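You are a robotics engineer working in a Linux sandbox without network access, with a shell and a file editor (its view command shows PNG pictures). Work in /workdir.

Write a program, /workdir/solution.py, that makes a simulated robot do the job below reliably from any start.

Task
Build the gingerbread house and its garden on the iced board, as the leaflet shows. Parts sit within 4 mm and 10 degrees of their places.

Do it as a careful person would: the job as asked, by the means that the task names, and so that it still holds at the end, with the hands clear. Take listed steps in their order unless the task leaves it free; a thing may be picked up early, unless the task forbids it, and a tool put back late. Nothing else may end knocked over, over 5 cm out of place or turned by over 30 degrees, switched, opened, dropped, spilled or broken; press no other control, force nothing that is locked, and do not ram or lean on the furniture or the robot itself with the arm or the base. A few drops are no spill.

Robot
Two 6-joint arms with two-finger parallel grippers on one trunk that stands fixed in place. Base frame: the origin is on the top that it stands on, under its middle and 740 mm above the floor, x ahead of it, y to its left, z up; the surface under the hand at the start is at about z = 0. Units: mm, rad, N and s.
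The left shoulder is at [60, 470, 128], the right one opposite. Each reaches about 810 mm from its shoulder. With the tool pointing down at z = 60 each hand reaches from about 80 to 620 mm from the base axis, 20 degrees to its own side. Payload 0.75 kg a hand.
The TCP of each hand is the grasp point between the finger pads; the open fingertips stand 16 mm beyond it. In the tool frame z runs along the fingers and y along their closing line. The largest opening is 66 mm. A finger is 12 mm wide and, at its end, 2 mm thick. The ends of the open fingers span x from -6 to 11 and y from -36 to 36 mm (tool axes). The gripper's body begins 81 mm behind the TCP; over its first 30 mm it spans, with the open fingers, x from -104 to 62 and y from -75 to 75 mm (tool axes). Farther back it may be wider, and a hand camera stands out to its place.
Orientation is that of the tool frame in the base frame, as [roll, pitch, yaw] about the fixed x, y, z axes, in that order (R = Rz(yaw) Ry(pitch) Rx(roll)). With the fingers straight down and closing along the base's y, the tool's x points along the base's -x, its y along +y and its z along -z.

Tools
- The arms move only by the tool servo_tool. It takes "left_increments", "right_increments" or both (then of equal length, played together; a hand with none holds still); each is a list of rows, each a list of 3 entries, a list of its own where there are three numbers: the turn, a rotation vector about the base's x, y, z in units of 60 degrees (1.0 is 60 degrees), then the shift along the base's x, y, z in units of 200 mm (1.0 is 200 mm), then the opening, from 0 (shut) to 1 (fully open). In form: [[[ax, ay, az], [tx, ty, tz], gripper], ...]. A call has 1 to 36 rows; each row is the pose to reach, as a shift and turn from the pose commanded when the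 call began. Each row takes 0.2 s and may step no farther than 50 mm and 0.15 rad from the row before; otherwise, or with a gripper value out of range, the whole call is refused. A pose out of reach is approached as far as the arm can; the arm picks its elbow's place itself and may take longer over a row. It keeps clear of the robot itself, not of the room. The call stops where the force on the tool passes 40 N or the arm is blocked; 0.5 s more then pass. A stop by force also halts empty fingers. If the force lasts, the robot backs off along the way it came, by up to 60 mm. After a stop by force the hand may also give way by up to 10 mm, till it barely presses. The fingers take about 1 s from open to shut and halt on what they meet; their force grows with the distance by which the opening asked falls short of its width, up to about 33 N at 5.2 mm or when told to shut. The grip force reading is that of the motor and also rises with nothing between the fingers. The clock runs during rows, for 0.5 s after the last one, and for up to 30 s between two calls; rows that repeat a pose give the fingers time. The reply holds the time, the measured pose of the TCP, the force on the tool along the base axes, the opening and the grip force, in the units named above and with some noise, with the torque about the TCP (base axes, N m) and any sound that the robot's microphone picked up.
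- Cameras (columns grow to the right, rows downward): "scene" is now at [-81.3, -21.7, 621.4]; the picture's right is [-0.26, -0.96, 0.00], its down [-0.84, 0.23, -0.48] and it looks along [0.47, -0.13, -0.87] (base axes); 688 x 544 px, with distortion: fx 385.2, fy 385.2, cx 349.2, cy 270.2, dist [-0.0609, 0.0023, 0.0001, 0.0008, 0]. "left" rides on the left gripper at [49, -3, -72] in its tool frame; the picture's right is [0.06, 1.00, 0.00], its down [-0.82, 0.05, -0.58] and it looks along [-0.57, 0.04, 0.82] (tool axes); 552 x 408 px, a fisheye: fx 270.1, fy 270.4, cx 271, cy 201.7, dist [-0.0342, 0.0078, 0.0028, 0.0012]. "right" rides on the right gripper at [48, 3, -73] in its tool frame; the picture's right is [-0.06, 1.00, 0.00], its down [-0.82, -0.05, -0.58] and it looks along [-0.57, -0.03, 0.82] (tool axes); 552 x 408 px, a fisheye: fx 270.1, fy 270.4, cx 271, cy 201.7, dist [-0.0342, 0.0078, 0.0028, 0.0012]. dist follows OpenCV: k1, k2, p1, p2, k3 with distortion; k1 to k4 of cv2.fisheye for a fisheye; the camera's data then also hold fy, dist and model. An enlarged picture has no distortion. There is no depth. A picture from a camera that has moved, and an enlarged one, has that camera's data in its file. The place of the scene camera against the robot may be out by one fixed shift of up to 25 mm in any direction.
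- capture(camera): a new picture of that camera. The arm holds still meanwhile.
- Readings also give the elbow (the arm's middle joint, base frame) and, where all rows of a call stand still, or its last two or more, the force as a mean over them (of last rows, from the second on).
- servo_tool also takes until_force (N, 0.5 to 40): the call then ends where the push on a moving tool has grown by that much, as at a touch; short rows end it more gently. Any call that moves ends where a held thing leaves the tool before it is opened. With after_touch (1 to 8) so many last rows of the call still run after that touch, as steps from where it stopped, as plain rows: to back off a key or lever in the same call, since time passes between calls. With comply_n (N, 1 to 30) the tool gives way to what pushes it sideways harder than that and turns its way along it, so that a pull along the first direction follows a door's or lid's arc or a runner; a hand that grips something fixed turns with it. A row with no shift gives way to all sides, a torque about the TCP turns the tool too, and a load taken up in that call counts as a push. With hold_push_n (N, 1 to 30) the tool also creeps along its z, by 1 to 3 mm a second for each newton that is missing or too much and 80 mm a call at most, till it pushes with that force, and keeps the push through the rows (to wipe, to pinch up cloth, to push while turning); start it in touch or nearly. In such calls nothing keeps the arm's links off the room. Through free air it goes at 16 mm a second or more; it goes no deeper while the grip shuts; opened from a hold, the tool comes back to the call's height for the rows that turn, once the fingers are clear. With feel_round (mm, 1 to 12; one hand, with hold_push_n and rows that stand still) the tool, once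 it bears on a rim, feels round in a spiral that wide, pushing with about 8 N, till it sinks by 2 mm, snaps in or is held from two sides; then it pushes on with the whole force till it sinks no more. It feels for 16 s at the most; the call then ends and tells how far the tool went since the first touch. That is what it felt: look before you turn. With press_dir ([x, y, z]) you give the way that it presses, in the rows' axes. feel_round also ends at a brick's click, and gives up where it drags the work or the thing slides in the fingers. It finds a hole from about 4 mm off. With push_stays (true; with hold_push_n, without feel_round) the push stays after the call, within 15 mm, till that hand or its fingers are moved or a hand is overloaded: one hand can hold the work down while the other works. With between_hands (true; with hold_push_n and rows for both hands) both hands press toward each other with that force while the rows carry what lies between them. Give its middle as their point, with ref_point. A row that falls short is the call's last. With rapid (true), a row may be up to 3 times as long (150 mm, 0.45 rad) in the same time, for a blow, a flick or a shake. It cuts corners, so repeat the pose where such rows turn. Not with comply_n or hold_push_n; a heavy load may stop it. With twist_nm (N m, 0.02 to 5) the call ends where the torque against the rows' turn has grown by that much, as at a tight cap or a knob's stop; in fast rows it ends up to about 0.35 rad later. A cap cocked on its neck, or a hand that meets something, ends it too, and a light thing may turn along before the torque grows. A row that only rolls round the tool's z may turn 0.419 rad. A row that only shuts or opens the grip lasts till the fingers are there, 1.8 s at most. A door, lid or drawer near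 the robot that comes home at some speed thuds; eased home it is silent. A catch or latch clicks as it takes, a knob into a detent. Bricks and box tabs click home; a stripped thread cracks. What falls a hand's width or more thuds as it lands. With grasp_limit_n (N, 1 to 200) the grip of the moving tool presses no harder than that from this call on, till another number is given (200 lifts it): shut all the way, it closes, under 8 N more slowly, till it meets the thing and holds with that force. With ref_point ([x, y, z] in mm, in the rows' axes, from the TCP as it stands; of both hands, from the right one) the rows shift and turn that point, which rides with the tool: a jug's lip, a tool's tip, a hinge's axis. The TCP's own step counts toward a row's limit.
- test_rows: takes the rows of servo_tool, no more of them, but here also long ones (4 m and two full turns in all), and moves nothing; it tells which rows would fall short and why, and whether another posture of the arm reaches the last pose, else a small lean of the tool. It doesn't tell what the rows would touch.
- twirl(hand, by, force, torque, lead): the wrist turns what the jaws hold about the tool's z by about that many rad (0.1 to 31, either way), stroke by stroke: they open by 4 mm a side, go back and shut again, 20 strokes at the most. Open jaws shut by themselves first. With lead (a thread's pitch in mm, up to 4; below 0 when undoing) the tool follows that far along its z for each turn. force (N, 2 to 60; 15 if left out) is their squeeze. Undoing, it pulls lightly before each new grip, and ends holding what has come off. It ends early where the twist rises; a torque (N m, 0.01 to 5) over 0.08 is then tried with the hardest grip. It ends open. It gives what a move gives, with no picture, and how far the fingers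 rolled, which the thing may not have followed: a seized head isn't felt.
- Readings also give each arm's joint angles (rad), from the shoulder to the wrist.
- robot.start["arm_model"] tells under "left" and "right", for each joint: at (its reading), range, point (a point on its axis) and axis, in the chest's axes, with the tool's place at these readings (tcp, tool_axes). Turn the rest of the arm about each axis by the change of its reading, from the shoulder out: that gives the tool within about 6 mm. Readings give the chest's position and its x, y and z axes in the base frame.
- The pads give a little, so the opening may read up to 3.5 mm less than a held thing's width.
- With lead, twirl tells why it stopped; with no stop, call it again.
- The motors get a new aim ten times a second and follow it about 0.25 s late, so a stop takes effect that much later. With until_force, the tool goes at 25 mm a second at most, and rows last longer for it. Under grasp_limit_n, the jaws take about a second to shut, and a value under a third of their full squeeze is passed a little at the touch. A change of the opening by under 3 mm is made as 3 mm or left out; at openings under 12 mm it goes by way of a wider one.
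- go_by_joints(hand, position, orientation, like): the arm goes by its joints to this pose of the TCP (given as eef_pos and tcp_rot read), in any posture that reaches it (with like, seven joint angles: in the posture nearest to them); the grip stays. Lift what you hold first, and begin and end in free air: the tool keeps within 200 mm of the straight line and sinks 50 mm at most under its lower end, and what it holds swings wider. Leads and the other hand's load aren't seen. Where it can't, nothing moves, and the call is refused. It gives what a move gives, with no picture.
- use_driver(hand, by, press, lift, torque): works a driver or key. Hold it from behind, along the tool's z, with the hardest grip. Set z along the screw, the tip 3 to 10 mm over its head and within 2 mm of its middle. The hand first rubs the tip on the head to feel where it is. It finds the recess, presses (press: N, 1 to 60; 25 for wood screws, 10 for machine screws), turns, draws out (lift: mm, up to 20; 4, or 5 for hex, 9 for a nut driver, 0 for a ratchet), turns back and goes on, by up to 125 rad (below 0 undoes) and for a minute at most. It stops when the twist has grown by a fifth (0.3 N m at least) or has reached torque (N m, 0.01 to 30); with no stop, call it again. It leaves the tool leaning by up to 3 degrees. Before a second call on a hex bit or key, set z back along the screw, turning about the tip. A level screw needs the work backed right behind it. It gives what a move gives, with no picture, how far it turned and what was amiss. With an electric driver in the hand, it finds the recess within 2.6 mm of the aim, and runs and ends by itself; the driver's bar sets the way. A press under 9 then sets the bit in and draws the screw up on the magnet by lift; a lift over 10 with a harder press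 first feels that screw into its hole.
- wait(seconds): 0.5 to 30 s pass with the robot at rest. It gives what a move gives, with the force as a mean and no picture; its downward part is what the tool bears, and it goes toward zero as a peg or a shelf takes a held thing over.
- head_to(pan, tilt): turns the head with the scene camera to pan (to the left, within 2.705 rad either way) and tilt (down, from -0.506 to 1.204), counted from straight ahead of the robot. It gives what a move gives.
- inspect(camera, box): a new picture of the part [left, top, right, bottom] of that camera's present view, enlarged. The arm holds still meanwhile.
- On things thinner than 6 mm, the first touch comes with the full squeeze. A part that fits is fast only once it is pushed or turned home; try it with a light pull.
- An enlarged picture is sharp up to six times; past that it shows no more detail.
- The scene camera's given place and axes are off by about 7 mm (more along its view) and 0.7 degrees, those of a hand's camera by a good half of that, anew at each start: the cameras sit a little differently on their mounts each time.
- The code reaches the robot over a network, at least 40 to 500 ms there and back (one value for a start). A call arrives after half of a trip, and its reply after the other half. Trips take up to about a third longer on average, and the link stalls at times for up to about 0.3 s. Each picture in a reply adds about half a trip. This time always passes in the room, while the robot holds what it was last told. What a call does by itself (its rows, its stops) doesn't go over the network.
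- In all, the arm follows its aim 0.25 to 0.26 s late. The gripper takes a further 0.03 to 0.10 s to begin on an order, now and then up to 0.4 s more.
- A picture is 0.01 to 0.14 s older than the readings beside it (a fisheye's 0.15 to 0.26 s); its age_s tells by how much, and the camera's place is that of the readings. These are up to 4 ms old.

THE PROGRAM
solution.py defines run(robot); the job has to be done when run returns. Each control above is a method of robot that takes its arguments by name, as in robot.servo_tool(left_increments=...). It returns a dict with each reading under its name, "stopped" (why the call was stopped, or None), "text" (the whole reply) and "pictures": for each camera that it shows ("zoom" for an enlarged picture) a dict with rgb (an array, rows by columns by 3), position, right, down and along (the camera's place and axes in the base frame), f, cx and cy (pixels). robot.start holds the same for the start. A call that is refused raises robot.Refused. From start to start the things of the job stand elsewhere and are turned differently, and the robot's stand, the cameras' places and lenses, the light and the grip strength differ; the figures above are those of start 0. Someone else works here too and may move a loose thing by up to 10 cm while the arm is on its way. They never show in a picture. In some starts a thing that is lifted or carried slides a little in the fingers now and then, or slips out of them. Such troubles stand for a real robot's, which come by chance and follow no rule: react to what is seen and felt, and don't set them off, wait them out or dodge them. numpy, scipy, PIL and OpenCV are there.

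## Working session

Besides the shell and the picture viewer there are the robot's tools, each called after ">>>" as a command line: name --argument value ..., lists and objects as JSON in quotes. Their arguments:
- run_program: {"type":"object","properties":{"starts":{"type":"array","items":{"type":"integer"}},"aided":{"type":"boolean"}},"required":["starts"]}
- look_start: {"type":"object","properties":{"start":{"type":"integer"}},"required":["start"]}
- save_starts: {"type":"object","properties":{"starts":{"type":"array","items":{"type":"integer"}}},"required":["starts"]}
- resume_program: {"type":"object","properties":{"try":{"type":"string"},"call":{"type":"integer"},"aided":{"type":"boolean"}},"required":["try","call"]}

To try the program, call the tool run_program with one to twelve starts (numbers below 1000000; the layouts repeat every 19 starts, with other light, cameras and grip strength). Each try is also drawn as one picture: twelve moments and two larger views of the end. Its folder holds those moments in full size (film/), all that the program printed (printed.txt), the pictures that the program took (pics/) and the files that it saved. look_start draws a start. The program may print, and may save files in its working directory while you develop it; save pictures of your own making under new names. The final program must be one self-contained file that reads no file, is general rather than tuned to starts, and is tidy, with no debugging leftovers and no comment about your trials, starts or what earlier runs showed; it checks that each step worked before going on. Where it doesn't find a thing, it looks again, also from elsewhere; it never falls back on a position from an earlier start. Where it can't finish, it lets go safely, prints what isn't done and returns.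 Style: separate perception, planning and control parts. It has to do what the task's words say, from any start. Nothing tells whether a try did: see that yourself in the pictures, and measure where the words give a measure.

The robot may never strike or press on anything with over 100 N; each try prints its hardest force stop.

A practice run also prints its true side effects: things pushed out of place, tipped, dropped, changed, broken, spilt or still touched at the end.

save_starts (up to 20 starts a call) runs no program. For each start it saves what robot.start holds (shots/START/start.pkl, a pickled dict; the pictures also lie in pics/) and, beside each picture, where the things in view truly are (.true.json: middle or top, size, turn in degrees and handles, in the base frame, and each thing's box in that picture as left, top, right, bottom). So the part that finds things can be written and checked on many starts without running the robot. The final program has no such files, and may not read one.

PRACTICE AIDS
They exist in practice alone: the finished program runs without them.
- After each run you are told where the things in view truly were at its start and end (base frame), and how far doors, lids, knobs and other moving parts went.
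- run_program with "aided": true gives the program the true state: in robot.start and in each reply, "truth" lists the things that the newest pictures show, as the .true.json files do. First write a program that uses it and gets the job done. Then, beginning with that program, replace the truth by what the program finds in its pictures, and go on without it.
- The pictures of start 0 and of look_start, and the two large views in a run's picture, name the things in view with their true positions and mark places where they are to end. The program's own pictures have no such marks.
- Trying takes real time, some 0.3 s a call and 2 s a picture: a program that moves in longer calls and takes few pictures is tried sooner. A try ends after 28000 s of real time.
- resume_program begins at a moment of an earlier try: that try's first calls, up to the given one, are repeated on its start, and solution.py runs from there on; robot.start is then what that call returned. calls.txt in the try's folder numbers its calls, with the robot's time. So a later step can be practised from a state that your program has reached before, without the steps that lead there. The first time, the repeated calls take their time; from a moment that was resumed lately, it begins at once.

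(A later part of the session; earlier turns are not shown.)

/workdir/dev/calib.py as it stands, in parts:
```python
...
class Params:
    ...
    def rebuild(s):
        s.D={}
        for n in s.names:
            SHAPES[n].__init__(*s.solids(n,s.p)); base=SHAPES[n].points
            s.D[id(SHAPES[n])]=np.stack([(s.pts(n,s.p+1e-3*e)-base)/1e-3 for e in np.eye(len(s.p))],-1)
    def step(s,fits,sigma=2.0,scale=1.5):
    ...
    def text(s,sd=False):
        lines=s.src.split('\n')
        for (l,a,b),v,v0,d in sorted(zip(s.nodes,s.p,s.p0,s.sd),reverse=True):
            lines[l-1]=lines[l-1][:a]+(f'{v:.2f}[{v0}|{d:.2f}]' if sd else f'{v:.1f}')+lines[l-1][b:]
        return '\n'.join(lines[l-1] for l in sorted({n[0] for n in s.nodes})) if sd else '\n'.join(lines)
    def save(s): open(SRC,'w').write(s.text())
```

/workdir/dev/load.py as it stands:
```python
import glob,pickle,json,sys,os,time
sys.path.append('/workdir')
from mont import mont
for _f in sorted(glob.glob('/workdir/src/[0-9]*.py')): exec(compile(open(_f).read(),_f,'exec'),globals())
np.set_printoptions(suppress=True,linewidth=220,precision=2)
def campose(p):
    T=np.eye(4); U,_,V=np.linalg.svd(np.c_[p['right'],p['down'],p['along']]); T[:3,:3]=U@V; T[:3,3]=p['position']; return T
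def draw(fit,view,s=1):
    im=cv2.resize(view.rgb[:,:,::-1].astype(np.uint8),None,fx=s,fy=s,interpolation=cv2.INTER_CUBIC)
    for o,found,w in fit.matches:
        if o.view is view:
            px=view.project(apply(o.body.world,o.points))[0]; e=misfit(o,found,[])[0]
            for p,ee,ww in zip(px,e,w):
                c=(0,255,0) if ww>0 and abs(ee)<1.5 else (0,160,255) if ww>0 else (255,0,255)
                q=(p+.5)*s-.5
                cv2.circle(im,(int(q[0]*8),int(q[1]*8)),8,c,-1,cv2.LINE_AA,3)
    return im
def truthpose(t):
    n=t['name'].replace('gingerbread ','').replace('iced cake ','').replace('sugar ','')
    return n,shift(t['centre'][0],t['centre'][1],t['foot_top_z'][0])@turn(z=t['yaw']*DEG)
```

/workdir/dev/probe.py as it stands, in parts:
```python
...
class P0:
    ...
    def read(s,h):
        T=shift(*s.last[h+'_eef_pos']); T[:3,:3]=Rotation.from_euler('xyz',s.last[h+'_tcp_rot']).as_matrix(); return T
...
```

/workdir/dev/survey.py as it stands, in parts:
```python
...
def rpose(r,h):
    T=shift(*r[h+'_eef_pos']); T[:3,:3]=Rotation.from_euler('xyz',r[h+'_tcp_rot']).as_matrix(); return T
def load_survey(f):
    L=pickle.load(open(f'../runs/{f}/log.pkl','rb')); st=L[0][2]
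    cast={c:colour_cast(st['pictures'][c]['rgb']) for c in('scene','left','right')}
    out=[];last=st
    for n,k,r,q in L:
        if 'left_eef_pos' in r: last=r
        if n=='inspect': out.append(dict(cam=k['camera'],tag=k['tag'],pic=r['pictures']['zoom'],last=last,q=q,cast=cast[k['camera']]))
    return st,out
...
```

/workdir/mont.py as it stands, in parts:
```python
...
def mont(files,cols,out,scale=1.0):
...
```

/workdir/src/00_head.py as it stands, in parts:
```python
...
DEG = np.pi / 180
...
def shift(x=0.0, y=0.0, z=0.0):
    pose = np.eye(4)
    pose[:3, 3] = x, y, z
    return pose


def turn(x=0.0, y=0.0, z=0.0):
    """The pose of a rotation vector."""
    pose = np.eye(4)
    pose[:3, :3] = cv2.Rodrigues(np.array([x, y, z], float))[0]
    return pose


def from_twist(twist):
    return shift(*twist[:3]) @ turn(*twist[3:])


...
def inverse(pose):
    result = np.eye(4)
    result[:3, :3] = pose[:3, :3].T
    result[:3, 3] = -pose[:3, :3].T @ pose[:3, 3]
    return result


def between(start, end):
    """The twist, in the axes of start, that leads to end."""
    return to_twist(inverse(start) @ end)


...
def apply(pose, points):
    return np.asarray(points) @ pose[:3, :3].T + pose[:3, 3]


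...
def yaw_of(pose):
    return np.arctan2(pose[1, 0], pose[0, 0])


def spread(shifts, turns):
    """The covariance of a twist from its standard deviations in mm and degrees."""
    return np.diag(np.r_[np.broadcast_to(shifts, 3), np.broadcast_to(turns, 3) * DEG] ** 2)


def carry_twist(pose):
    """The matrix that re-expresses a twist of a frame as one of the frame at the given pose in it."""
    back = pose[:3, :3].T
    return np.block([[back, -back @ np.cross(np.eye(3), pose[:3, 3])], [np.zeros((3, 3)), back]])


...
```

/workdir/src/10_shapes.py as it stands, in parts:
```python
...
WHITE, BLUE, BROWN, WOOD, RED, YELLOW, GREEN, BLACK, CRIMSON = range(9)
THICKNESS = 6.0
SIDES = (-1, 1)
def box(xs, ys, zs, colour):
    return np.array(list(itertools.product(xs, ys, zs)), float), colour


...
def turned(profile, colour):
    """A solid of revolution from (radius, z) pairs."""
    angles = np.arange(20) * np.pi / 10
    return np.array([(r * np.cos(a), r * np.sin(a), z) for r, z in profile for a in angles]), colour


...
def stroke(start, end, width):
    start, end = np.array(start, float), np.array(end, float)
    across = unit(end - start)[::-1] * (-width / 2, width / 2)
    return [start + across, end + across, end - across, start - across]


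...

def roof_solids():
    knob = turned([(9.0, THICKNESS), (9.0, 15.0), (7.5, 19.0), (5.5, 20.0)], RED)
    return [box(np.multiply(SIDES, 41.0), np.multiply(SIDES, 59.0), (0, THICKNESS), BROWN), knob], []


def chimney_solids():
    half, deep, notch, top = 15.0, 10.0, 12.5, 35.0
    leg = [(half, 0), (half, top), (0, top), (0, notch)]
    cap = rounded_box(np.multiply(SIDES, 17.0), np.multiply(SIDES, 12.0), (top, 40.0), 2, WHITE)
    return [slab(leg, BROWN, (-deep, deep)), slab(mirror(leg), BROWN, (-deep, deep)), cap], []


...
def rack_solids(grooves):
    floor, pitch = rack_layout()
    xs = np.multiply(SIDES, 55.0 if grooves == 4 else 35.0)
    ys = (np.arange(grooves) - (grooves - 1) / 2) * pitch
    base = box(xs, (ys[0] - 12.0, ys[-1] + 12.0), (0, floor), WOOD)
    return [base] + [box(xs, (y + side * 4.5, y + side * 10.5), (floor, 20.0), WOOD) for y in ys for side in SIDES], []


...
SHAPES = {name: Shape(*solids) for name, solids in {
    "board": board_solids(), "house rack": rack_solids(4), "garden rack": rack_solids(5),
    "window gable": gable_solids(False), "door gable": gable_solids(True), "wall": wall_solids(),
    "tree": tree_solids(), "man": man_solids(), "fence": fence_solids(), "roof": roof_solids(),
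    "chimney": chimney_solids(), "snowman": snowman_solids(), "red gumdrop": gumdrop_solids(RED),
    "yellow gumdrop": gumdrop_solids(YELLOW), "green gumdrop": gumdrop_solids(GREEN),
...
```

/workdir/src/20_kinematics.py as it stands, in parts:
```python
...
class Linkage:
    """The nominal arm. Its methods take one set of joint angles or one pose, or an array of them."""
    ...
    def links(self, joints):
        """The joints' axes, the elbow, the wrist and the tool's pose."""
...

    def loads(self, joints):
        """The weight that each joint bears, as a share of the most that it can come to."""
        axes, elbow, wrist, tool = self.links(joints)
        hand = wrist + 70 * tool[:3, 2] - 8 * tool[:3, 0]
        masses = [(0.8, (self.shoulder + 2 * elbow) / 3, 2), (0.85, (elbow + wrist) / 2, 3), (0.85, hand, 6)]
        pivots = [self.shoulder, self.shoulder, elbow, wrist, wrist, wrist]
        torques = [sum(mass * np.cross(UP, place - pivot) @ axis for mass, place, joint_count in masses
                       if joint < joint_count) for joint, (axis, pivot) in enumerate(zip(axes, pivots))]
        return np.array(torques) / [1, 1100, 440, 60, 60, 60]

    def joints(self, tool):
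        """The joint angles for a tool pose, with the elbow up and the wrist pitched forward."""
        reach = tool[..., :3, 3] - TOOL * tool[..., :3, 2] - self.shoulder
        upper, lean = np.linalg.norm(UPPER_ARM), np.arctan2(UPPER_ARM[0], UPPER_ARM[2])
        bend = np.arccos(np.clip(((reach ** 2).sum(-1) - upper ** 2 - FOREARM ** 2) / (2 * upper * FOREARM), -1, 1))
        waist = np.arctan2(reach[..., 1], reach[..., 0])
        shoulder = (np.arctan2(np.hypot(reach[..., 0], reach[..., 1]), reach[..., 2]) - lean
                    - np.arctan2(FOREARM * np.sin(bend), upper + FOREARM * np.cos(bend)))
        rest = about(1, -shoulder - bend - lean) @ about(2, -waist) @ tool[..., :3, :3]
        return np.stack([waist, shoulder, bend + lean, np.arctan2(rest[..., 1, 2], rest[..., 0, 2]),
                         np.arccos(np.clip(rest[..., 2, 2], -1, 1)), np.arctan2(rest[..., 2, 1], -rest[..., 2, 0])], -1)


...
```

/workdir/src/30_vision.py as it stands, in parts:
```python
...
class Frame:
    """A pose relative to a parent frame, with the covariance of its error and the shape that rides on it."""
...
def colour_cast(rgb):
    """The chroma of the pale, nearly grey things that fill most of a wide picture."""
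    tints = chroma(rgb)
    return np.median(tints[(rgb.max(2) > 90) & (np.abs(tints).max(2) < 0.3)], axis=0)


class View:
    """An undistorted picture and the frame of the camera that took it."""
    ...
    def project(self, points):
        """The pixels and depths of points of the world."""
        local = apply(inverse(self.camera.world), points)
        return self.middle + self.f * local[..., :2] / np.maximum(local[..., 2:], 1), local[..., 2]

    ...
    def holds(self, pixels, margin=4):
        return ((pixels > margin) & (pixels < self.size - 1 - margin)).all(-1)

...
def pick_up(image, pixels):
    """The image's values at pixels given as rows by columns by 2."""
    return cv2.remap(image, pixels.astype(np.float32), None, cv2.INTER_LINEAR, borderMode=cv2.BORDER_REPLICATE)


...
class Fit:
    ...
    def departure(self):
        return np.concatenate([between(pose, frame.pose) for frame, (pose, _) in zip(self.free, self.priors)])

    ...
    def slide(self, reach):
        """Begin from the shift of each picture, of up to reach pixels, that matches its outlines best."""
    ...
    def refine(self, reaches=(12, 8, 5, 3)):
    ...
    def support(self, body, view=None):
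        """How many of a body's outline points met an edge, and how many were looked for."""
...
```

View /workdir/v/a.png

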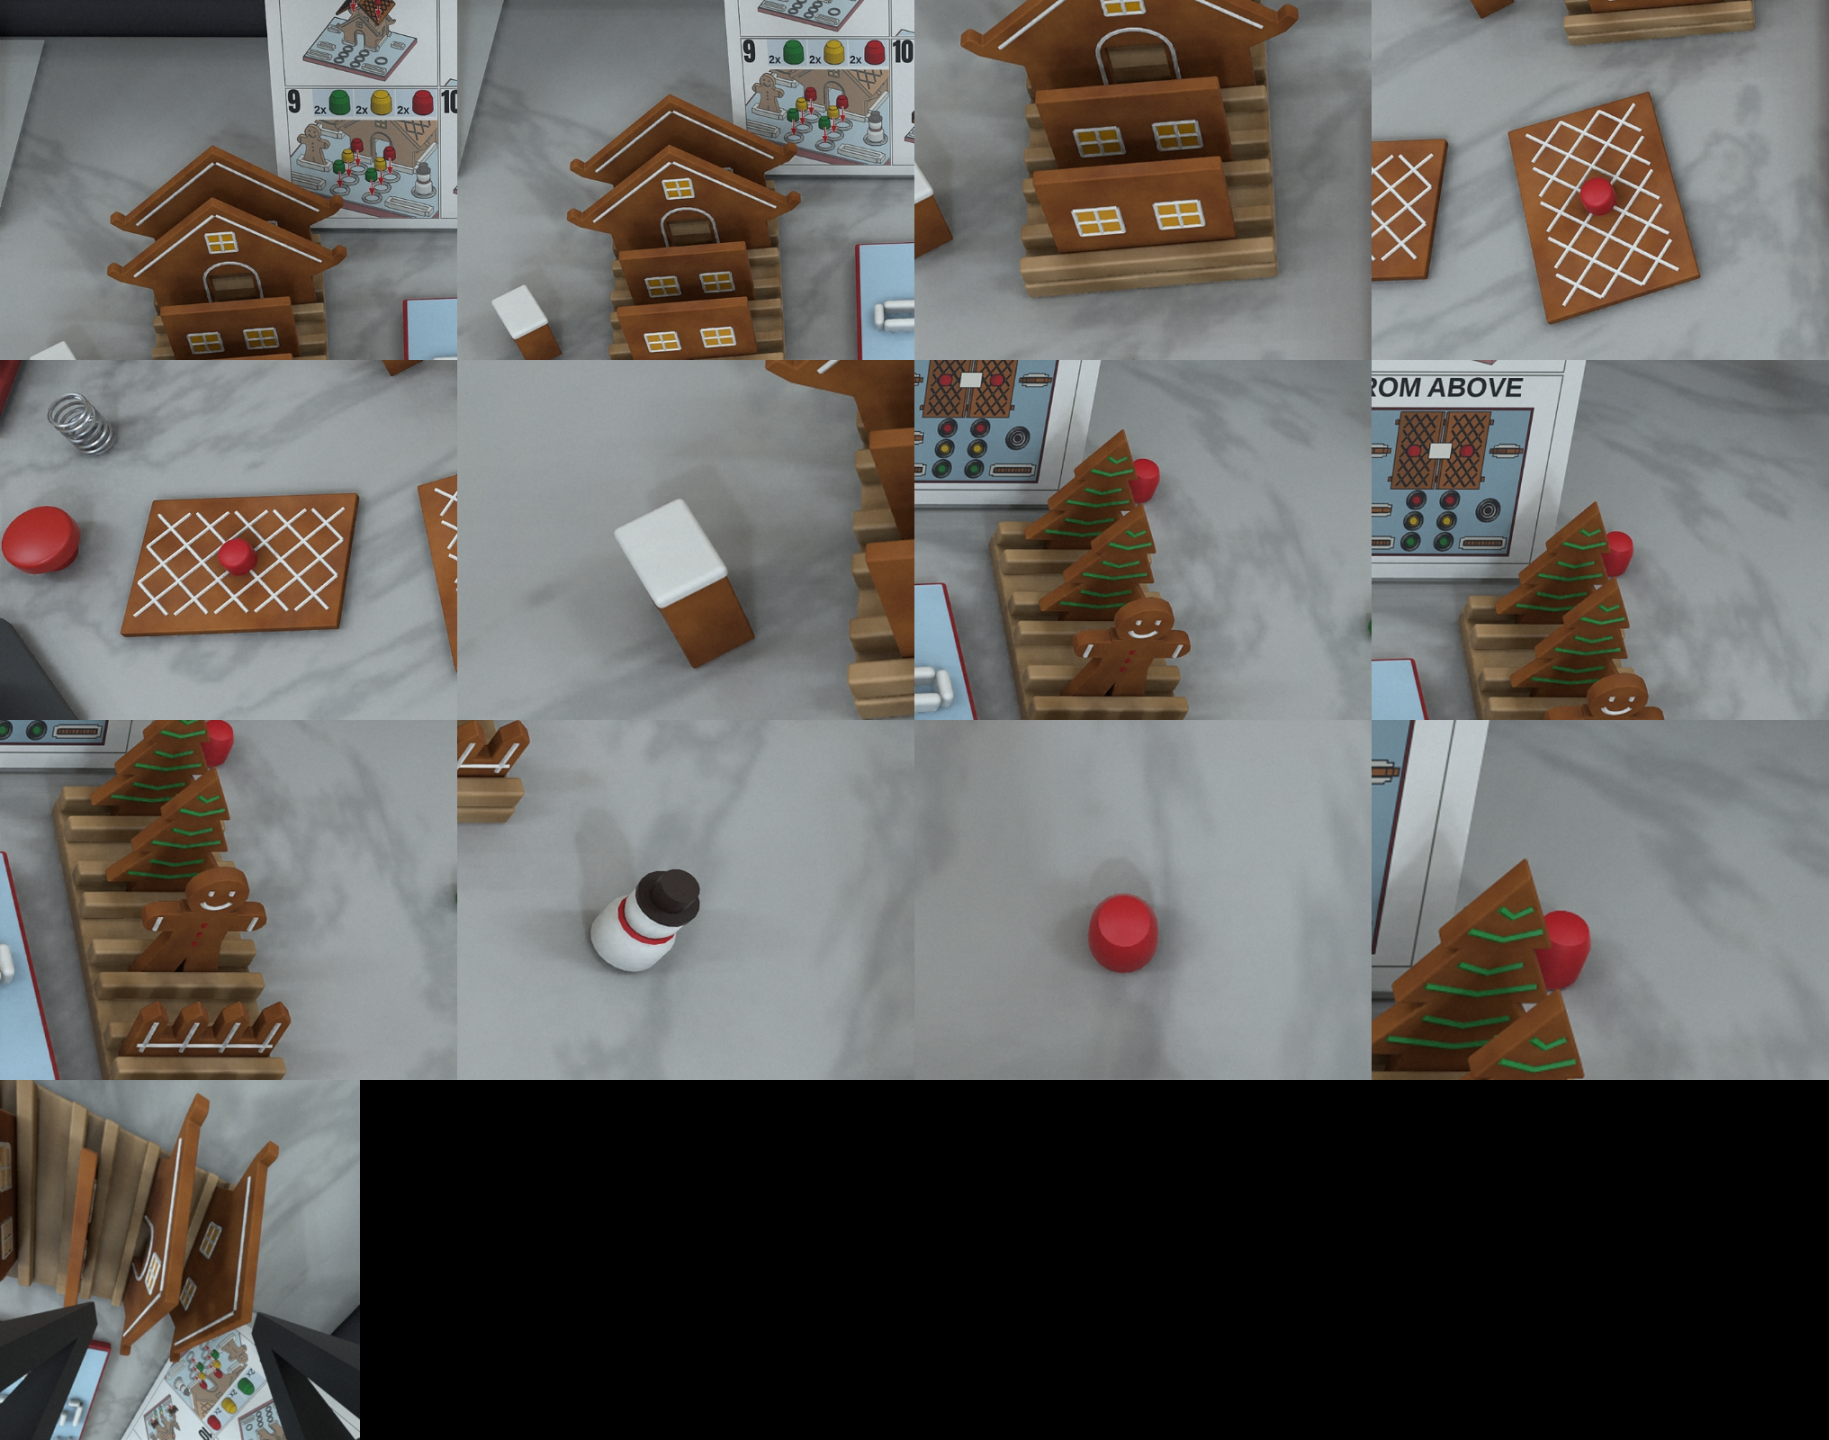

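```bash
cd /workdir; cat >> src/20_kinematics.py <<'EOF'


class ArmModel:
    """Where the tool truly is at given readings: the nominal arm, with errors that are learnt from pictures.

    The errors are the joints' offsets, their sag under load, and a twist of the arm's foot about the shoulder.
    """

    DOUBTS = np.r_[[2.5 * DEG] * 6, [0.4 * DEG] * 5, 1.2 * DEG, 30, 30, 2, 0.6 * DEG, 0.6 * DEG, 3 * DEG]
    SIGHTING_NOISE = spread(0.3, 0.12)

    def __init__(self, shoulder):
        self.linkage, self.sightings = Linkage(shoulder), []
        self.errors, self.covariance = np.zeros(18), np.diag(self.DOUBTS ** 2)

    @property
    def foot(self):
        return shift(*self.linkage.shoulder) @ from_twist(self.errors[12:]) @ shift(*-self.linkage.shoulder)

    def bend(self, joints):
        return self.errors[:6] + self.errors[6:12] * self.linkage.loads(joints)

    def tool(self, joints):
        return self.foot @ self.linkage.tool(joints + self.bend(joints))

    def joints(self, tool):
        bent = self.linkage.joints(inverse(self.foot) @ tool)
        return bent - self.bend(bent)

    def slopes(self, joints):
        jacobian = self.linkage.jacobian(joints + self.bend(joints))
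        reach = shift(*-self.linkage.shoulder) @ self.linkage.tool(joints)
        return np.c_[jacobian, jacobian * self.linkage.loads(joints), carry_twist(reach)]

    def doubt(self, joints):
        slopes = self.slopes(joints)
        return slopes @ self.covariance @ slopes.T + self.SIGHTING_NOISE

    def learn(self, joints, tool, doubt):
        """Take in that the tool was seen at this pose. Gives the sighting's misfit in standard deviations."""
        self.sightings.append((joints, tool, np.linalg.inv(doubt + self.SIGHTING_NOISE)))
        for _ in range(4):
            weight = np.diag(self.DOUBTS ** -2)
            pull = -weight @ self.errors
            for joints, tool, sureness in self.sightings:
                slopes, error = self.slopes(joints), between(self.tool(joints), tool)
                weight = weight + slopes.T @ sureness @ slopes
                pull = pull + slopes.T @ sureness @ error
            self.covariance = np.linalg.inv(weight)
            self.errors = self.errors + self.covariance @ pull
        return np.sqrt(error @ sureness @ error / 6)
EOF
python3 - <<'EOF'
s=open('/workdir/src/20_kinematics.py').read()
a=s.index('    def loads(self, joints):'); b=s.index('    def joints(self, tool):')
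s=s[:a]+'''    def loads(self, joints):
        """The weight that each joint bears, as a share of the most that it can come to."""
        axes, elbow, wrist, tool = self.links(joints)
        hand = 0.85 * (70 * tool[..., :3, 2] - 8 * tool[..., :3, 0])
        fore = hand + 1.275 * (wrist - elbow)
        whole = fore + 2.23 * (elbow - self.shoulder)
        moments = np.stack([whole, whole, fore, hand, hand, hand], -2)
        return (moments[..., 0] * axes[..., 1] - moments[..., 1] * axes[..., 0]) / [1, 1100, 440, 60, 60, 60]

'''+s[b:]
open('/workdir/src/20_kinematics.py','w').write(s)
EOF
cd dev; cat > world0.py <<'EOF'
"""Survey worlds with calibrated cameras."""
from survey import *
R=pickle.load(open('surveyfit.pkl','rb')); HE=pickle.load(open('handeye.pkl','rb'))
def world(f):
    st,O=load_survey(f); A={'left':ArmModel([60,470,128]),'right':ArmModel([60,-470,128])}
    for o,(T,ok) in zip(O,R[f]):
        h=o['cam']
        if h!='scene': o['q']=A[h].linkage.joints(rpose(o['last'],h))
        if ok and h=='scene': SC=T
        elif ok: A[h].learn(o['q'],T@inverse(HE[f,h]),spread(.1,.03))
    B=[]
    for t in st['truth']:
        n,T=truthpose(t); B.append(Frame(T,spread([1,1,.1],[1 if t['size'][1]==7 else .1,.1,1]),SHAPES[n])); B[-1].name=n
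    for n,S in (('house rack',B[1:5]),('garden rack',[b for b in B if b.name in('tree','man','fence')])):
        c=np.mean([b.pose[:3,3] for b in S],0); B.append(Frame(shift(c[0],c[1],0)@turn(z=yaw_of(S[0].pose)),spread([2,2,.1],[.1,.1,1]),SHAPES[n])); B[-1].name=n
    sc=Frame(SC,spread(.3,.03)); V=[]
    for o in O:
        if o['tag']=='board': continue
        h=o['cam']
        if h=='scene': v=View(o['pic'],sc,o['cast']); v.free=sc; v.own=[]
        else:
            fr=Frame(A[h].tool(o['q']),spread(1.5,.3)); v=View(o['pic'],Frame(HE[f,h],parent=fr),o['cast']); v.free=fr
            v.own=[Frame(shift(y=s*o['last'][h+'_grip_width']/2),None,SHAPES[f'finger {s}'],fr) for s in SIDES]
        v.tag=o['tag']; v.h=h; V.append(v)
    return B,V,A
def rectify(v,T,xs,ys,s=6):
    X,Y=np.meshgrid(np.arange(xs[0],xs[1],1/s),np.arange(ys[1],ys[0],-1/s))
    px=v.project(apply(T,np.stack([X,Y,0*X],-1)))[0]
    return pick_up(v.rgb,px)[:,:,::-1].astype(np.uint8).copy()
if __name__=='__main__':
    ims=[]
    for f in R:
        B,V,A=world(f); print(A['left'].errors[:12]/DEG,A['left'].errors[12:])
        for b in B:
            if b.name=='roof':
                for v in V:
                    if 'roof' in v.tag and v.h=='scene' and np.abs(v.project(b.pose[:3,3])[0]-v.size/2).max()<100:
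                        im=rectify(v,b.pose@shift(z=6.5),(-50,50),(-70,70),5)
                        for k in range(-6,7): cv2.line(im,(250+50*k,0),(250+50*k,700),(255,0,0),1); cv2.line(im,(0,350+50*k),(500,350+50*k),(255,0,0),1)
                        ims.append(im)
    mont(ims,4,'../v/a.png',.95)
EOF
python3 world0.py
```

```text
[ 1.67 -0.47 -0.51  0.76 -1.04  3.59  0.   -0.01  0.1   0.01  0.01  1.2 ] [-6.46 -0.72 -1.57  0.    0.01 -0.03]
[ 1.97 -0.54  0.33 -1.98  1.16  2.05  0.   -0.08 -0.06 -0.14 -0.08  0.8 ] [ 2.68  0.02 -0.38  0.    0.01 -0.02]
```

View /workdir/v/a.png

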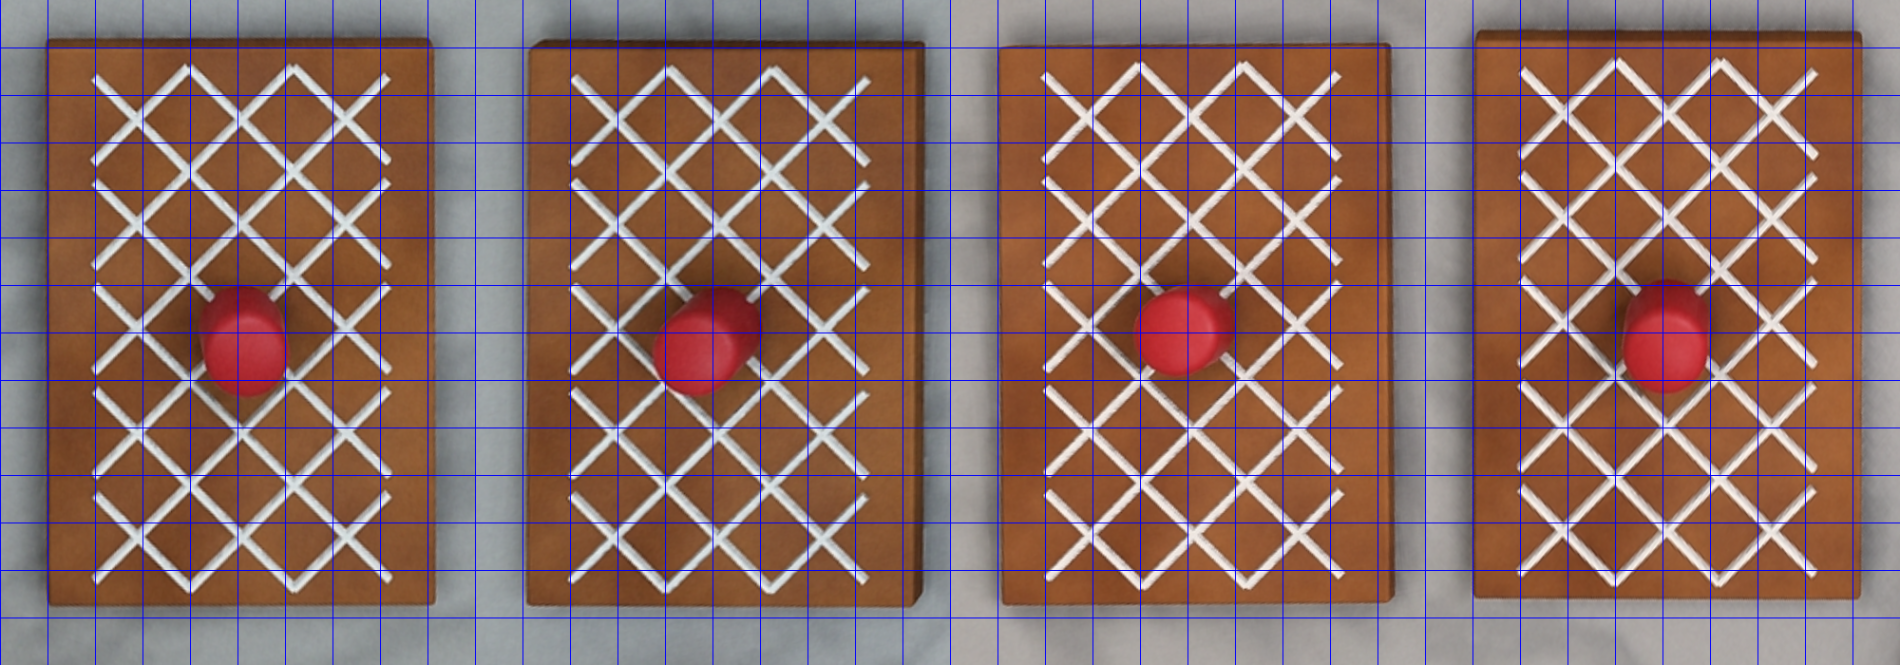

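```bash
cd /workdir/dev; python3 - <<'EOF'
s=open('../src/10_shapes.py').read()
a=s.index('def roof_solids'); b=s.index('def chimney_solids')
s=s[:a]+'''def roof_solids():
    knob = turned([(9.0, THICKNESS), (9.0, 15.0), (8.0, 18.5), (6.0, 20.0)], RED)
    lattice, pitch, across, along = [], 22.0, 31.0, 55.0
    for side, row in itertools.product(SIDES, range(-3, 4)):
        xs = max(-across, -along - row * pitch), min(across, along - row * pitch)
        line = stroke(*[(side * x, x + row * pitch) for x in xs], 1.9)
        lattice.append((np.array([(x, y, THICKNESS + z) for x, y in line for z in (0, 0.7)]), WHITE))
    return [box(np.multiply(SIDES, 41.0), np.multiply(SIDES, 59.0), (0, THICKNESS), BROWN), knob], lattice


'''+s[b:]
s=s.replace("    xs = np.multiply(SIDES, 55.0 if grooves == 4 else 35.0)","    xs = np.multiply(SIDES, 54.0 if grooves == 4 else 35.0)")
open('../src/10_shapes.py','w').write(s)
EOF
cat > cal_parts.py <<'EOF'
from calib import *
from world0 import *
class MFit(Fit):
    def outlines(s): return [o for v,t in s.sights for o in outlines(v,t,s.bodies+v.own) if len(o.edges)]
fits=[]
for f in R:
    B,V,A=world(f); B[0].doubt=spread(.01,.01)
    def vis(v): return [b for b in B if v.holds(v.project(apply(b.world,b.shape.centre))[0],-60) and v.project(apply(b.world,b.shape.centre))[1]>30]
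    fits.append(MFit(B+list({id(v.free):v.free for v in V}.values()),[(v,vis(v)) for v in V],B))
L=pickle.load(open('../runs/006_start2/log.pkl','rb')); st=L[0][2] if L[0][0]=='start' else None
cast=colour_cast(pickle.load(open('../shots/2/start.pkl','rb'))['pictures']['scene']['rgb'])
NM={'wall':'wall','door':'door gable','window':'window gable','fence':'fence','d man':'man','tree':'tree'}
DEPTH={'wall':6,'door':-10,'window':-9,'fence':6,'d man':10,'tree':10}
show=[]
for x in L:
    if 'left_eef_pos' in x[2]: last=x[2]
    if x[0]=='inspect' and 'show' in x[1]['tag']:
        n=x[1]['tag'][:-5]; h='left' if n in('wall','door','window') else 'right'; sh=SHAPES[NM[n]]
        T=rpose(last,h)@shift(x=3,z=-DEPTH[n])@turn(y=(.35 if n=='window' else 0)*(1 if 'flip' in sys.argv else -1))@turn(y=np.pi)@shift(z=-sh.high[2])
        b=Frame(T@shift(z=sh.centre[2]),spread(15,3)); body=Frame(shift(z=-sh.centre[2]),None,sh,b)
        v=View(x[2]['pictures']['zoom'],Frame(campose(x[2]['pictures']['zoom'])),cast); v.own=[]
        ft=MFit([b],[(v,[body])],[body]).slide(160).refine((30,20,12,8)); print(n,ft.support(body),ft.departure()); show.append(ft)
del L
names=[n for n in SHAPES if 'finger' not in n and n!='board']
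P=Params(['gable_solids','wall_solids','tree_solids','man_solids','fence_solids','roof_solids','chimney_solids','snowman_solids','gumdrop_solids','rack_solids','rack_layout'],names); P.rebuild()
for it,(reach,sc) in enumerate([(12,8),(10,6),(8,4),(6,3),(5,2),(4,1.5),(4,1.5)]):
    for f in fits+show: f.refine((reach,))
    print(P.step(fits+show,sigma=1.5,scale=sc),flush=True)
print(P.text(True))
if 'save' in sys.argv: P.save()
for f in fits+show: f.refine((3,))
for f in fits:
    d=f.departure().reshape(-1,6)
    for fr,dd in zip(f.free,d):
        if hasattr(fr,'name'): print(fr.name,f.support(fr),dd[:3],dd[3:]/DEG)
    print(np.array([fr.pose[:3,:3]@dd[:3] for fr,dd in zip(f.free,d) if not hasattr(fr,'name')]).T)
mont([draw(f,f.sights[0][0]) for f in show],4,'../v/a.png',.7)
mont([draw(fits[0],v)[:420] for v,_ in fits[0].sights if v.h!='scene'][::2],4,'../v/b.png',.85)
mont([draw(fits[1],v) for v,_ in fits[1].sights if v.h=='scene'],4,'../v/c.png',.7)
EOF
time python3 cal_parts.py
```

```text
wall (230, 340) [ 18.33  11.5  -30.71   0.01  -0.01   0.02]
wall (116, 485) [  5.72   7.07 -21.74  -0.1   -0.    -0.  ]
door (228, 417) [ 24.12  22.14 -25.73   0.08  -0.07   0.01]
door (235, 418) [-21.53 -21.98 -32.47  -0.08  -0.08   0.01]
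window (36, 565) [-23.8   -6.37  -2.88   0.02   0.06  -0.05]
window (28, 562) [-46.52   6.86   7.15  -0.02  -0.04   0.  ]
fence (394, 557) [  4.06 -16.35 -29.26  -0.06  -0.02   0.  ]
fence (364, 537) [ -4.13  16.73 -29.42   0.02   0.01  -0.  ]
d man (179, 307) [  5.03 -19.13 -32.43   0.02  -0.01   0.01]
d man (181, 300) [ -3.75  21.15 -32.71  -0.02   0.02  -0.01]
tree (400, 514) [  6.22 -19.21 -27.52  -0.01  -0.02  -0.01]
tree (392, 515) [ -2.68  20.07 -27.72   0.     0.01  -0.01]
(50615, np.float64(0.7198892784744769), np.float64(0.7394843425861899))
(50537, np.float64(0.3422926331857659), np.float64(0.9035360231117795))
(50380, np.float64(0.3067304480529864), np.float64(0.9237594283445811))
(49993, np.float64(0.2850807764579428), np.float64(0.9362710779509131))
(49884, np.float64(0.27849422054585116), np.float64(0.9406021970972657))
(49679, np.float64(0.2640908778084749), np.float64(0.9452887537993921))
(49758, np.float64(0.26239595839931595), np.float64(0.9450339643876362))
    apex, foot, shoulder, eave, notch = (0, 103.98[104.0|0.13]), (49.89[49.5|0.10], 0), (49.82[49.5|0.08], 33.87[32.0|0.14]), (67.74[69.5|0.19], 43.23[41.0|0.18]), (64.34[66.0|0.13], 49.81[48.0|0.14])
    hook = [eave, (73.79[74.0|0.05], 50.56[46.0|0.14]), (69.32[71.0|0.16], 54.84[51.0|0.18]), notch]
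    lines = [stroke((0, 95.88[96.0|0.13]), (57.59[58.0|0.10], 47.47[46.5|0.12]), 1.64[2.2|0.03])]
                icing(lines + [square(20.04[20.0|0.09], 31.04[29.0|0.16], 20.20[19.0|0.14])]))
    half, spring = 13.05[13.5|0.05], 37.32[33.0|0.23]
    piping = [((half + 3.50[2.8|0.06]) * c, spring + (half + 3.05[2.8|0.25]) * s) for c, s in arch]
    lines += [stroke(a, b, 1.86[1.8|0.05]) for a, b in zip([(piping[0][0], 10.38[9.0|0.39])] + piping, piping)]
    return biscuit(pairs=pairs), icing(lines + [square(0, 71.63[67.5|0.12], 17.70[17.5|0.08])])
    half = 38.32[38.5|0.02]
    return biscuit([[(half, 0), (half, 59.71[60.0|0.10])]]), icing([square(17.00[17.0|0.02], 29.28[32.0|0.09], 19.79[19.0|0.04])])
    trunk, low, middle, high = 12.12[11.8|0.05], 13.97[13.5|0.07], 33.75[33.0|0.08], 53.72[53.0|0.09]
    tiers = [[(trunk, 0), (trunk, low)], [(24.74[25.0|0.04], low), (11.54[11.5|0.11], middle)], [(19.79[19.5|0.03], middle), (9.34[9.0|0.09], high)],
             [(13.82[13.5|0.04], high), (0, 79.45[80.0|0.10])]]
    garlands = [((0, 17.42[17.0|0.07]), (17.79[18.0|0.10], 20.36[20.0|0.07])), ((0, 25.39[25.0|0.08]), (11.00[11.0|0.08], 28.34[28.0|0.08])), ((0, 37.30[37.0|0.08]), (14.04[14.0|0.08], 40.25[40.0|0.08])),
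                ((0, 45.26[45.0|0.09]), (8.00[8.0|0.07], 48.19[48.0|0.09])), ((0, 57.12[56.5|0.09]), (9.06[9.0|0.06], 60.11[59.5|0.09]))]
    return biscuit(tiers), icing([stroke(a, b, 1.49[1.6|0.02]) for a, b in garlands], GREEN)
    waist, chest, arm, reach, head = (11.11[11.0|0.05], 27.02[26.5|0.28]), 47.74[46.5|0.21], 40.50[39.0|0.10], 19.00[19.0|0.25], 56.33[57.0|0.16]
    middles = [[(0, 17.00[17.0|1.50]), waist, (waist[0], chest)], [(reach + 5.48[5.7|0.27] * c, arm + 5.71[5.7|0.05] * s) for c, s in quarter],
               [(11.56[11.5|0.04] * c, head + 12.25[11.5|0.18] * s) for c, s in quarter]]
    leg = [(3.00[3.0|0.15], 0), (17.96[18.0|0.07], 0), waist, (0, 17.67[17.0|0.61])]
    return biscuit(middles, [leg]), icing([stroke((19.02[19.0|0.06], arm - 4.25[4.0|0.15]), (19.01[19.0|0.06], arm + 3.52[4.0|0.11]), 1.93[1.8|0.06])])
    half, rail, shoulder, top, pitch, width = 28.95[29.0|0.04], 18.98[20.0|0.08], 31.25[32.0|0.10], 36.97[38.0|0.12], 16.01[16.0|0.01], 4.94[5.0|0.02]
    lines = [stroke((x, 11.28[12.0|0.09]), (x, 30.74[32.0|0.13]), 1.94[1.8|0.03]) for x in xs] + [stroke((0, 15.26[16.0|0.09]), (27.06[27.0|0.09], 15.28[16.0|0.08]), 1.74[1.8|0.04])]
    knob = turned([(8.90[9.0|0.06], THICKNESS), (8.99[9.0|0.10], 15.45[15.0|0.95]), (8.64[8.0|0.17], 17.52[18.5|0.44]), (5.84[6.0|1.37], 19.83[20.0|1.34])], RED)
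    lattice, pitch, across, along = [], 21.97[22.0|0.01], 30.97[31.0|0.03], 55.01[55.0|0.10]
        line = stroke(*[(side * x, x + row * pitch) for x in xs], 1.71[1.9|0.02])
        lattice.append((np.array([(x, y, THICKNESS + z) for x, y in line for z in (0, 0.63[0.7|0.05])]), WHITE))
    return [box(np.multiply(SIDES, 40.75[41.0|0.02]), np.multiply(SIDES, 58.73[59.0|0.03]), (0, THICKNESS), BROWN), knob], lattice
    half, deep, notch, top = 15.71[15.0|0.07], 10.91[10.0|0.04], 11.30[12.5|0.59], 35.36[35.0|0.35]
    cap = rounded_box(np.multiply(SIDES, 17.47[17.0|0.20]), np.multiply(SIDES, 12.28[12.0|0.13]), (top, 40.00[40.0|1.50]), 2, WHITE)
    neck, brim = 20.79[21.0|0.27], 35.81[37.0|0.24]
    return [turned([(10.00[10.0|1.50], 0), (12.50[12.5|1.50], 4.00[4.0|1.50]), (12.50[12.5|1.50], 16.00[16.0|1.50]), (9.00[9.0|1.50], neck)], WHITE),
            turned([(10.15[10.3|0.09], neck), (10.41[10.3|0.16], 23.97[24.0|1.47])], RED), turned([(8.96[9.5|0.11], neck), (10.95[9.5|0.39], brim)], WHITE),
            turned([(10.36[10.0|0.07], brim), (10.48[10.0|0.06], 38.18[39.0|0.26])], BLACK), turned([(6.20[6.2|1.50], brim), (6.53[6.2|0.17], 47.06[48.0|0.35])], BLACK)], []
    return [turned([(8.88[9.0|0.03], 0), (8.65[9.0|0.05], 9.22[7.0|0.28]), (7.75[7.8|0.32], 12.00[13.0|0.80]), (6.40[5.5|0.13], 14.94[17.0|0.18])], colour)], []
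    return 9.13[10.0|0.11], 42.03[42.0|0.02]
    xs = np.multiply(SIDES, 54.63[54.0|0.03] if grooves == 4 else 33.73[35.0|0.02])
    base = box(xs, (ys[0] - 13.69[12.0|0.04], ys[-1] + 13.22[12.0|0.22]), (0, floor), WOOD)
    return [base] + [box(xs, (y + side * 4.94[4.5|0.03], y + side * 12.08[10.5|0.04]), (floor, 19.00[20.0|0.07]), WOOD) for y in ys for side in SIDES], []
board (4978, 5713) [ 0.   -0.    0.01] [0. 0. 0.]
window gable (1997, 2097) [-0.03 -0.08  0.02] [0.3  0.04 0.27]
door gable (2143, 2785) [-0.36  0.03  0.02] [0.27 0.02 0.23]
wall (512, 714) [-0.27 -0.45 -0.08] [-0.13 -0.04  0.35]
wall (795, 1304) [ 0.19  0.38 -0.04] [0.16 0.   0.19]
roof (2790, 2961) [ 0.73  0.39 -0.15] [-0.05 -0.16  0.18]
roof (2552, 2716) [ 0.77  0.46 -0.08] [ 0.01 -0.   -0.25]
chimney (326, 406) [ 0.2  -0.5   0.02] [-0.07 -0.04  0.31]
tree (1694, 2542) [-0.24  0.17 -0.06] [-0.25  0.08 -0.07]
tree (2189, 3235) [-0.28  0.06  0.08] [-0.27  0.04 -0.03]
man (807, 960) [-0.19  0.74  0.01] [ 0.36 -0.01 -0.17]
snowman (344, 413) [-0.01 -0.2  -0.01] [ 0.   -0.01 -0.  ]
fence (881, 1449) [-0.13 -0.33 -0.08] [-1.51  0.04  0.02]
fence (1024, 1514) [-0.21 -0.22  0.02] [-1.34  0.04  0.13]
red gumdrop (92, 108) [-0.26 -0.5  -0.02] [ 0.   -0.   -0.05]
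red gumdrop (391, 419) [-0.54  0.26 -0.  ] [-0.    0.01  0.02]
house rack (1443, 1663) [-0.28  0.17 -0.04] [-0.01  0.03  0.27]
garden rack (2260, 3130) [-0.06  0.53 -0.11] [-0.01 -0.05  0.12]
[[ 0.26  0.31 -0.19  0.37  0.25  0.06 -0.27 -0.09 -0.04 -0.16 -0.15  0.04  0.21 -0.    0.11 -0.08  0.47 -0.31 -0.18 -0.02 -0.06 -0.39 -0.19  0.28 -0.27]
 [ 0.05  0.15 -0.25  0.26  0.32 -0.06  0.08  0.09 -0.22 -0.29  0.08 -0.48 -0.4  -0.01 -0.37 -0.54 -0.34  0.19 -0.62 -0.41  0.15  0.12  0.16  0.07  0.42]
 [ 0.21  0.01  0.2  -0.04 -0.08  0.33  0.34  0.24  0.34  0.13  0.23 -0.53 -0.41 -0.8  -0.05 -0.47 -0.25  0.04 -0.04  0.05  0.26 -0.36 -0.05 -1.77 -2.41]]
board (3839, 4500) [-0. -0.  0.] [ 0. -0. -0.]
window gable (1698, 1743) [-0.66 -1.48  0.04] [0.17 0.01 0.1 ]
door gable (1968, 2405) [-0.35 -1.47  0.04] [0.04 0.01 0.11]
wall (1057, 1373) [-0.68 -0.87 -0.01] [-0.46  0.    0.18]
wall (931, 1190) [-0.09 -0.85 -0.02] [0.26 0.04 0.27]
roof (2067, 2225) [ 0.49  1.44 -0.03] [-0.03  0.01  0.35]
roof (2566, 2727) [ 0.46  1.78 -0.02] [ 0.    0.02 -0.23]
chimney (272, 341) [-0.59 -0.72 -0.18] [-0.05  0.04  1.01]
tree (1968, 2896) [-0.37  0.69  0.01] [-0.33  0.07  0.32]
tree (1825, 2510) [-0.56  0.84  0.03] [-0.12  0.09  0.41]
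man (887, 1070) [-0.13  1.42 -0.03] [ 0.38 -0.03  0.1 ]
snowman (255, 289) [-1.48  0.03  0.  ] [-0.01 -0.    0.  ]
fence (702, 1175) [ 0.09  0.24 -0.03] [-1.91  0.01  0.25]
fence (1046, 1512) [-0.07  0.35  0.05] [-1.55  0.07  0.35]
red gumdrop (230, 240) [ 1.69  0.29 -0.01] [-0.   0.  -0.1]
red gumdrop (543, 581) [ 1.65 -0.7   0.02] [ 0.01 -0.01  0.04]
house rack (1326, 1388) [-0.64 -0.94 -0.  ] [ 0.03 -0.03  0.18]
garden rack (2428, 3195) [-0.11  1.19 -0.15] [-0.04 -0.07  0.28]
[[ 0.41 -0.13  0.26 -0.14  0.1  -0.    0.2   0.81  0.39 -0.18  0.17  0.14 -0.22 -0.21 -0.05  0.24 -0.71  0.11 -0.04 -0.03 -0.48  0.05 -0.42 -0.47 -0.39 -0.31]
 [-0.08 -0.45 -0.55 -0.46 -0.31  0.46 -0.13 -0.05 -0.12 -0.55 -0.5  -0.63 -0.6  -0.43 -0.37 -0.55 -0.32 -0.67 -0.61  0.04 -0.39 -0.01 -0.21  0.    0.11 -0.14]
 [-0.03  0.09  0.08 -0.32  0.08  0.36 -0.02  0.06  0.39  0.12  0.02  0.03 -0.22  0.2  -0.07  0.29  0.99  0.54  0.3   0.51 -0.    0.12 -0.09  0.06  0.05  0.14]]
real	0m33.152s
user	0m53.893s
sys	0m0.563s
```

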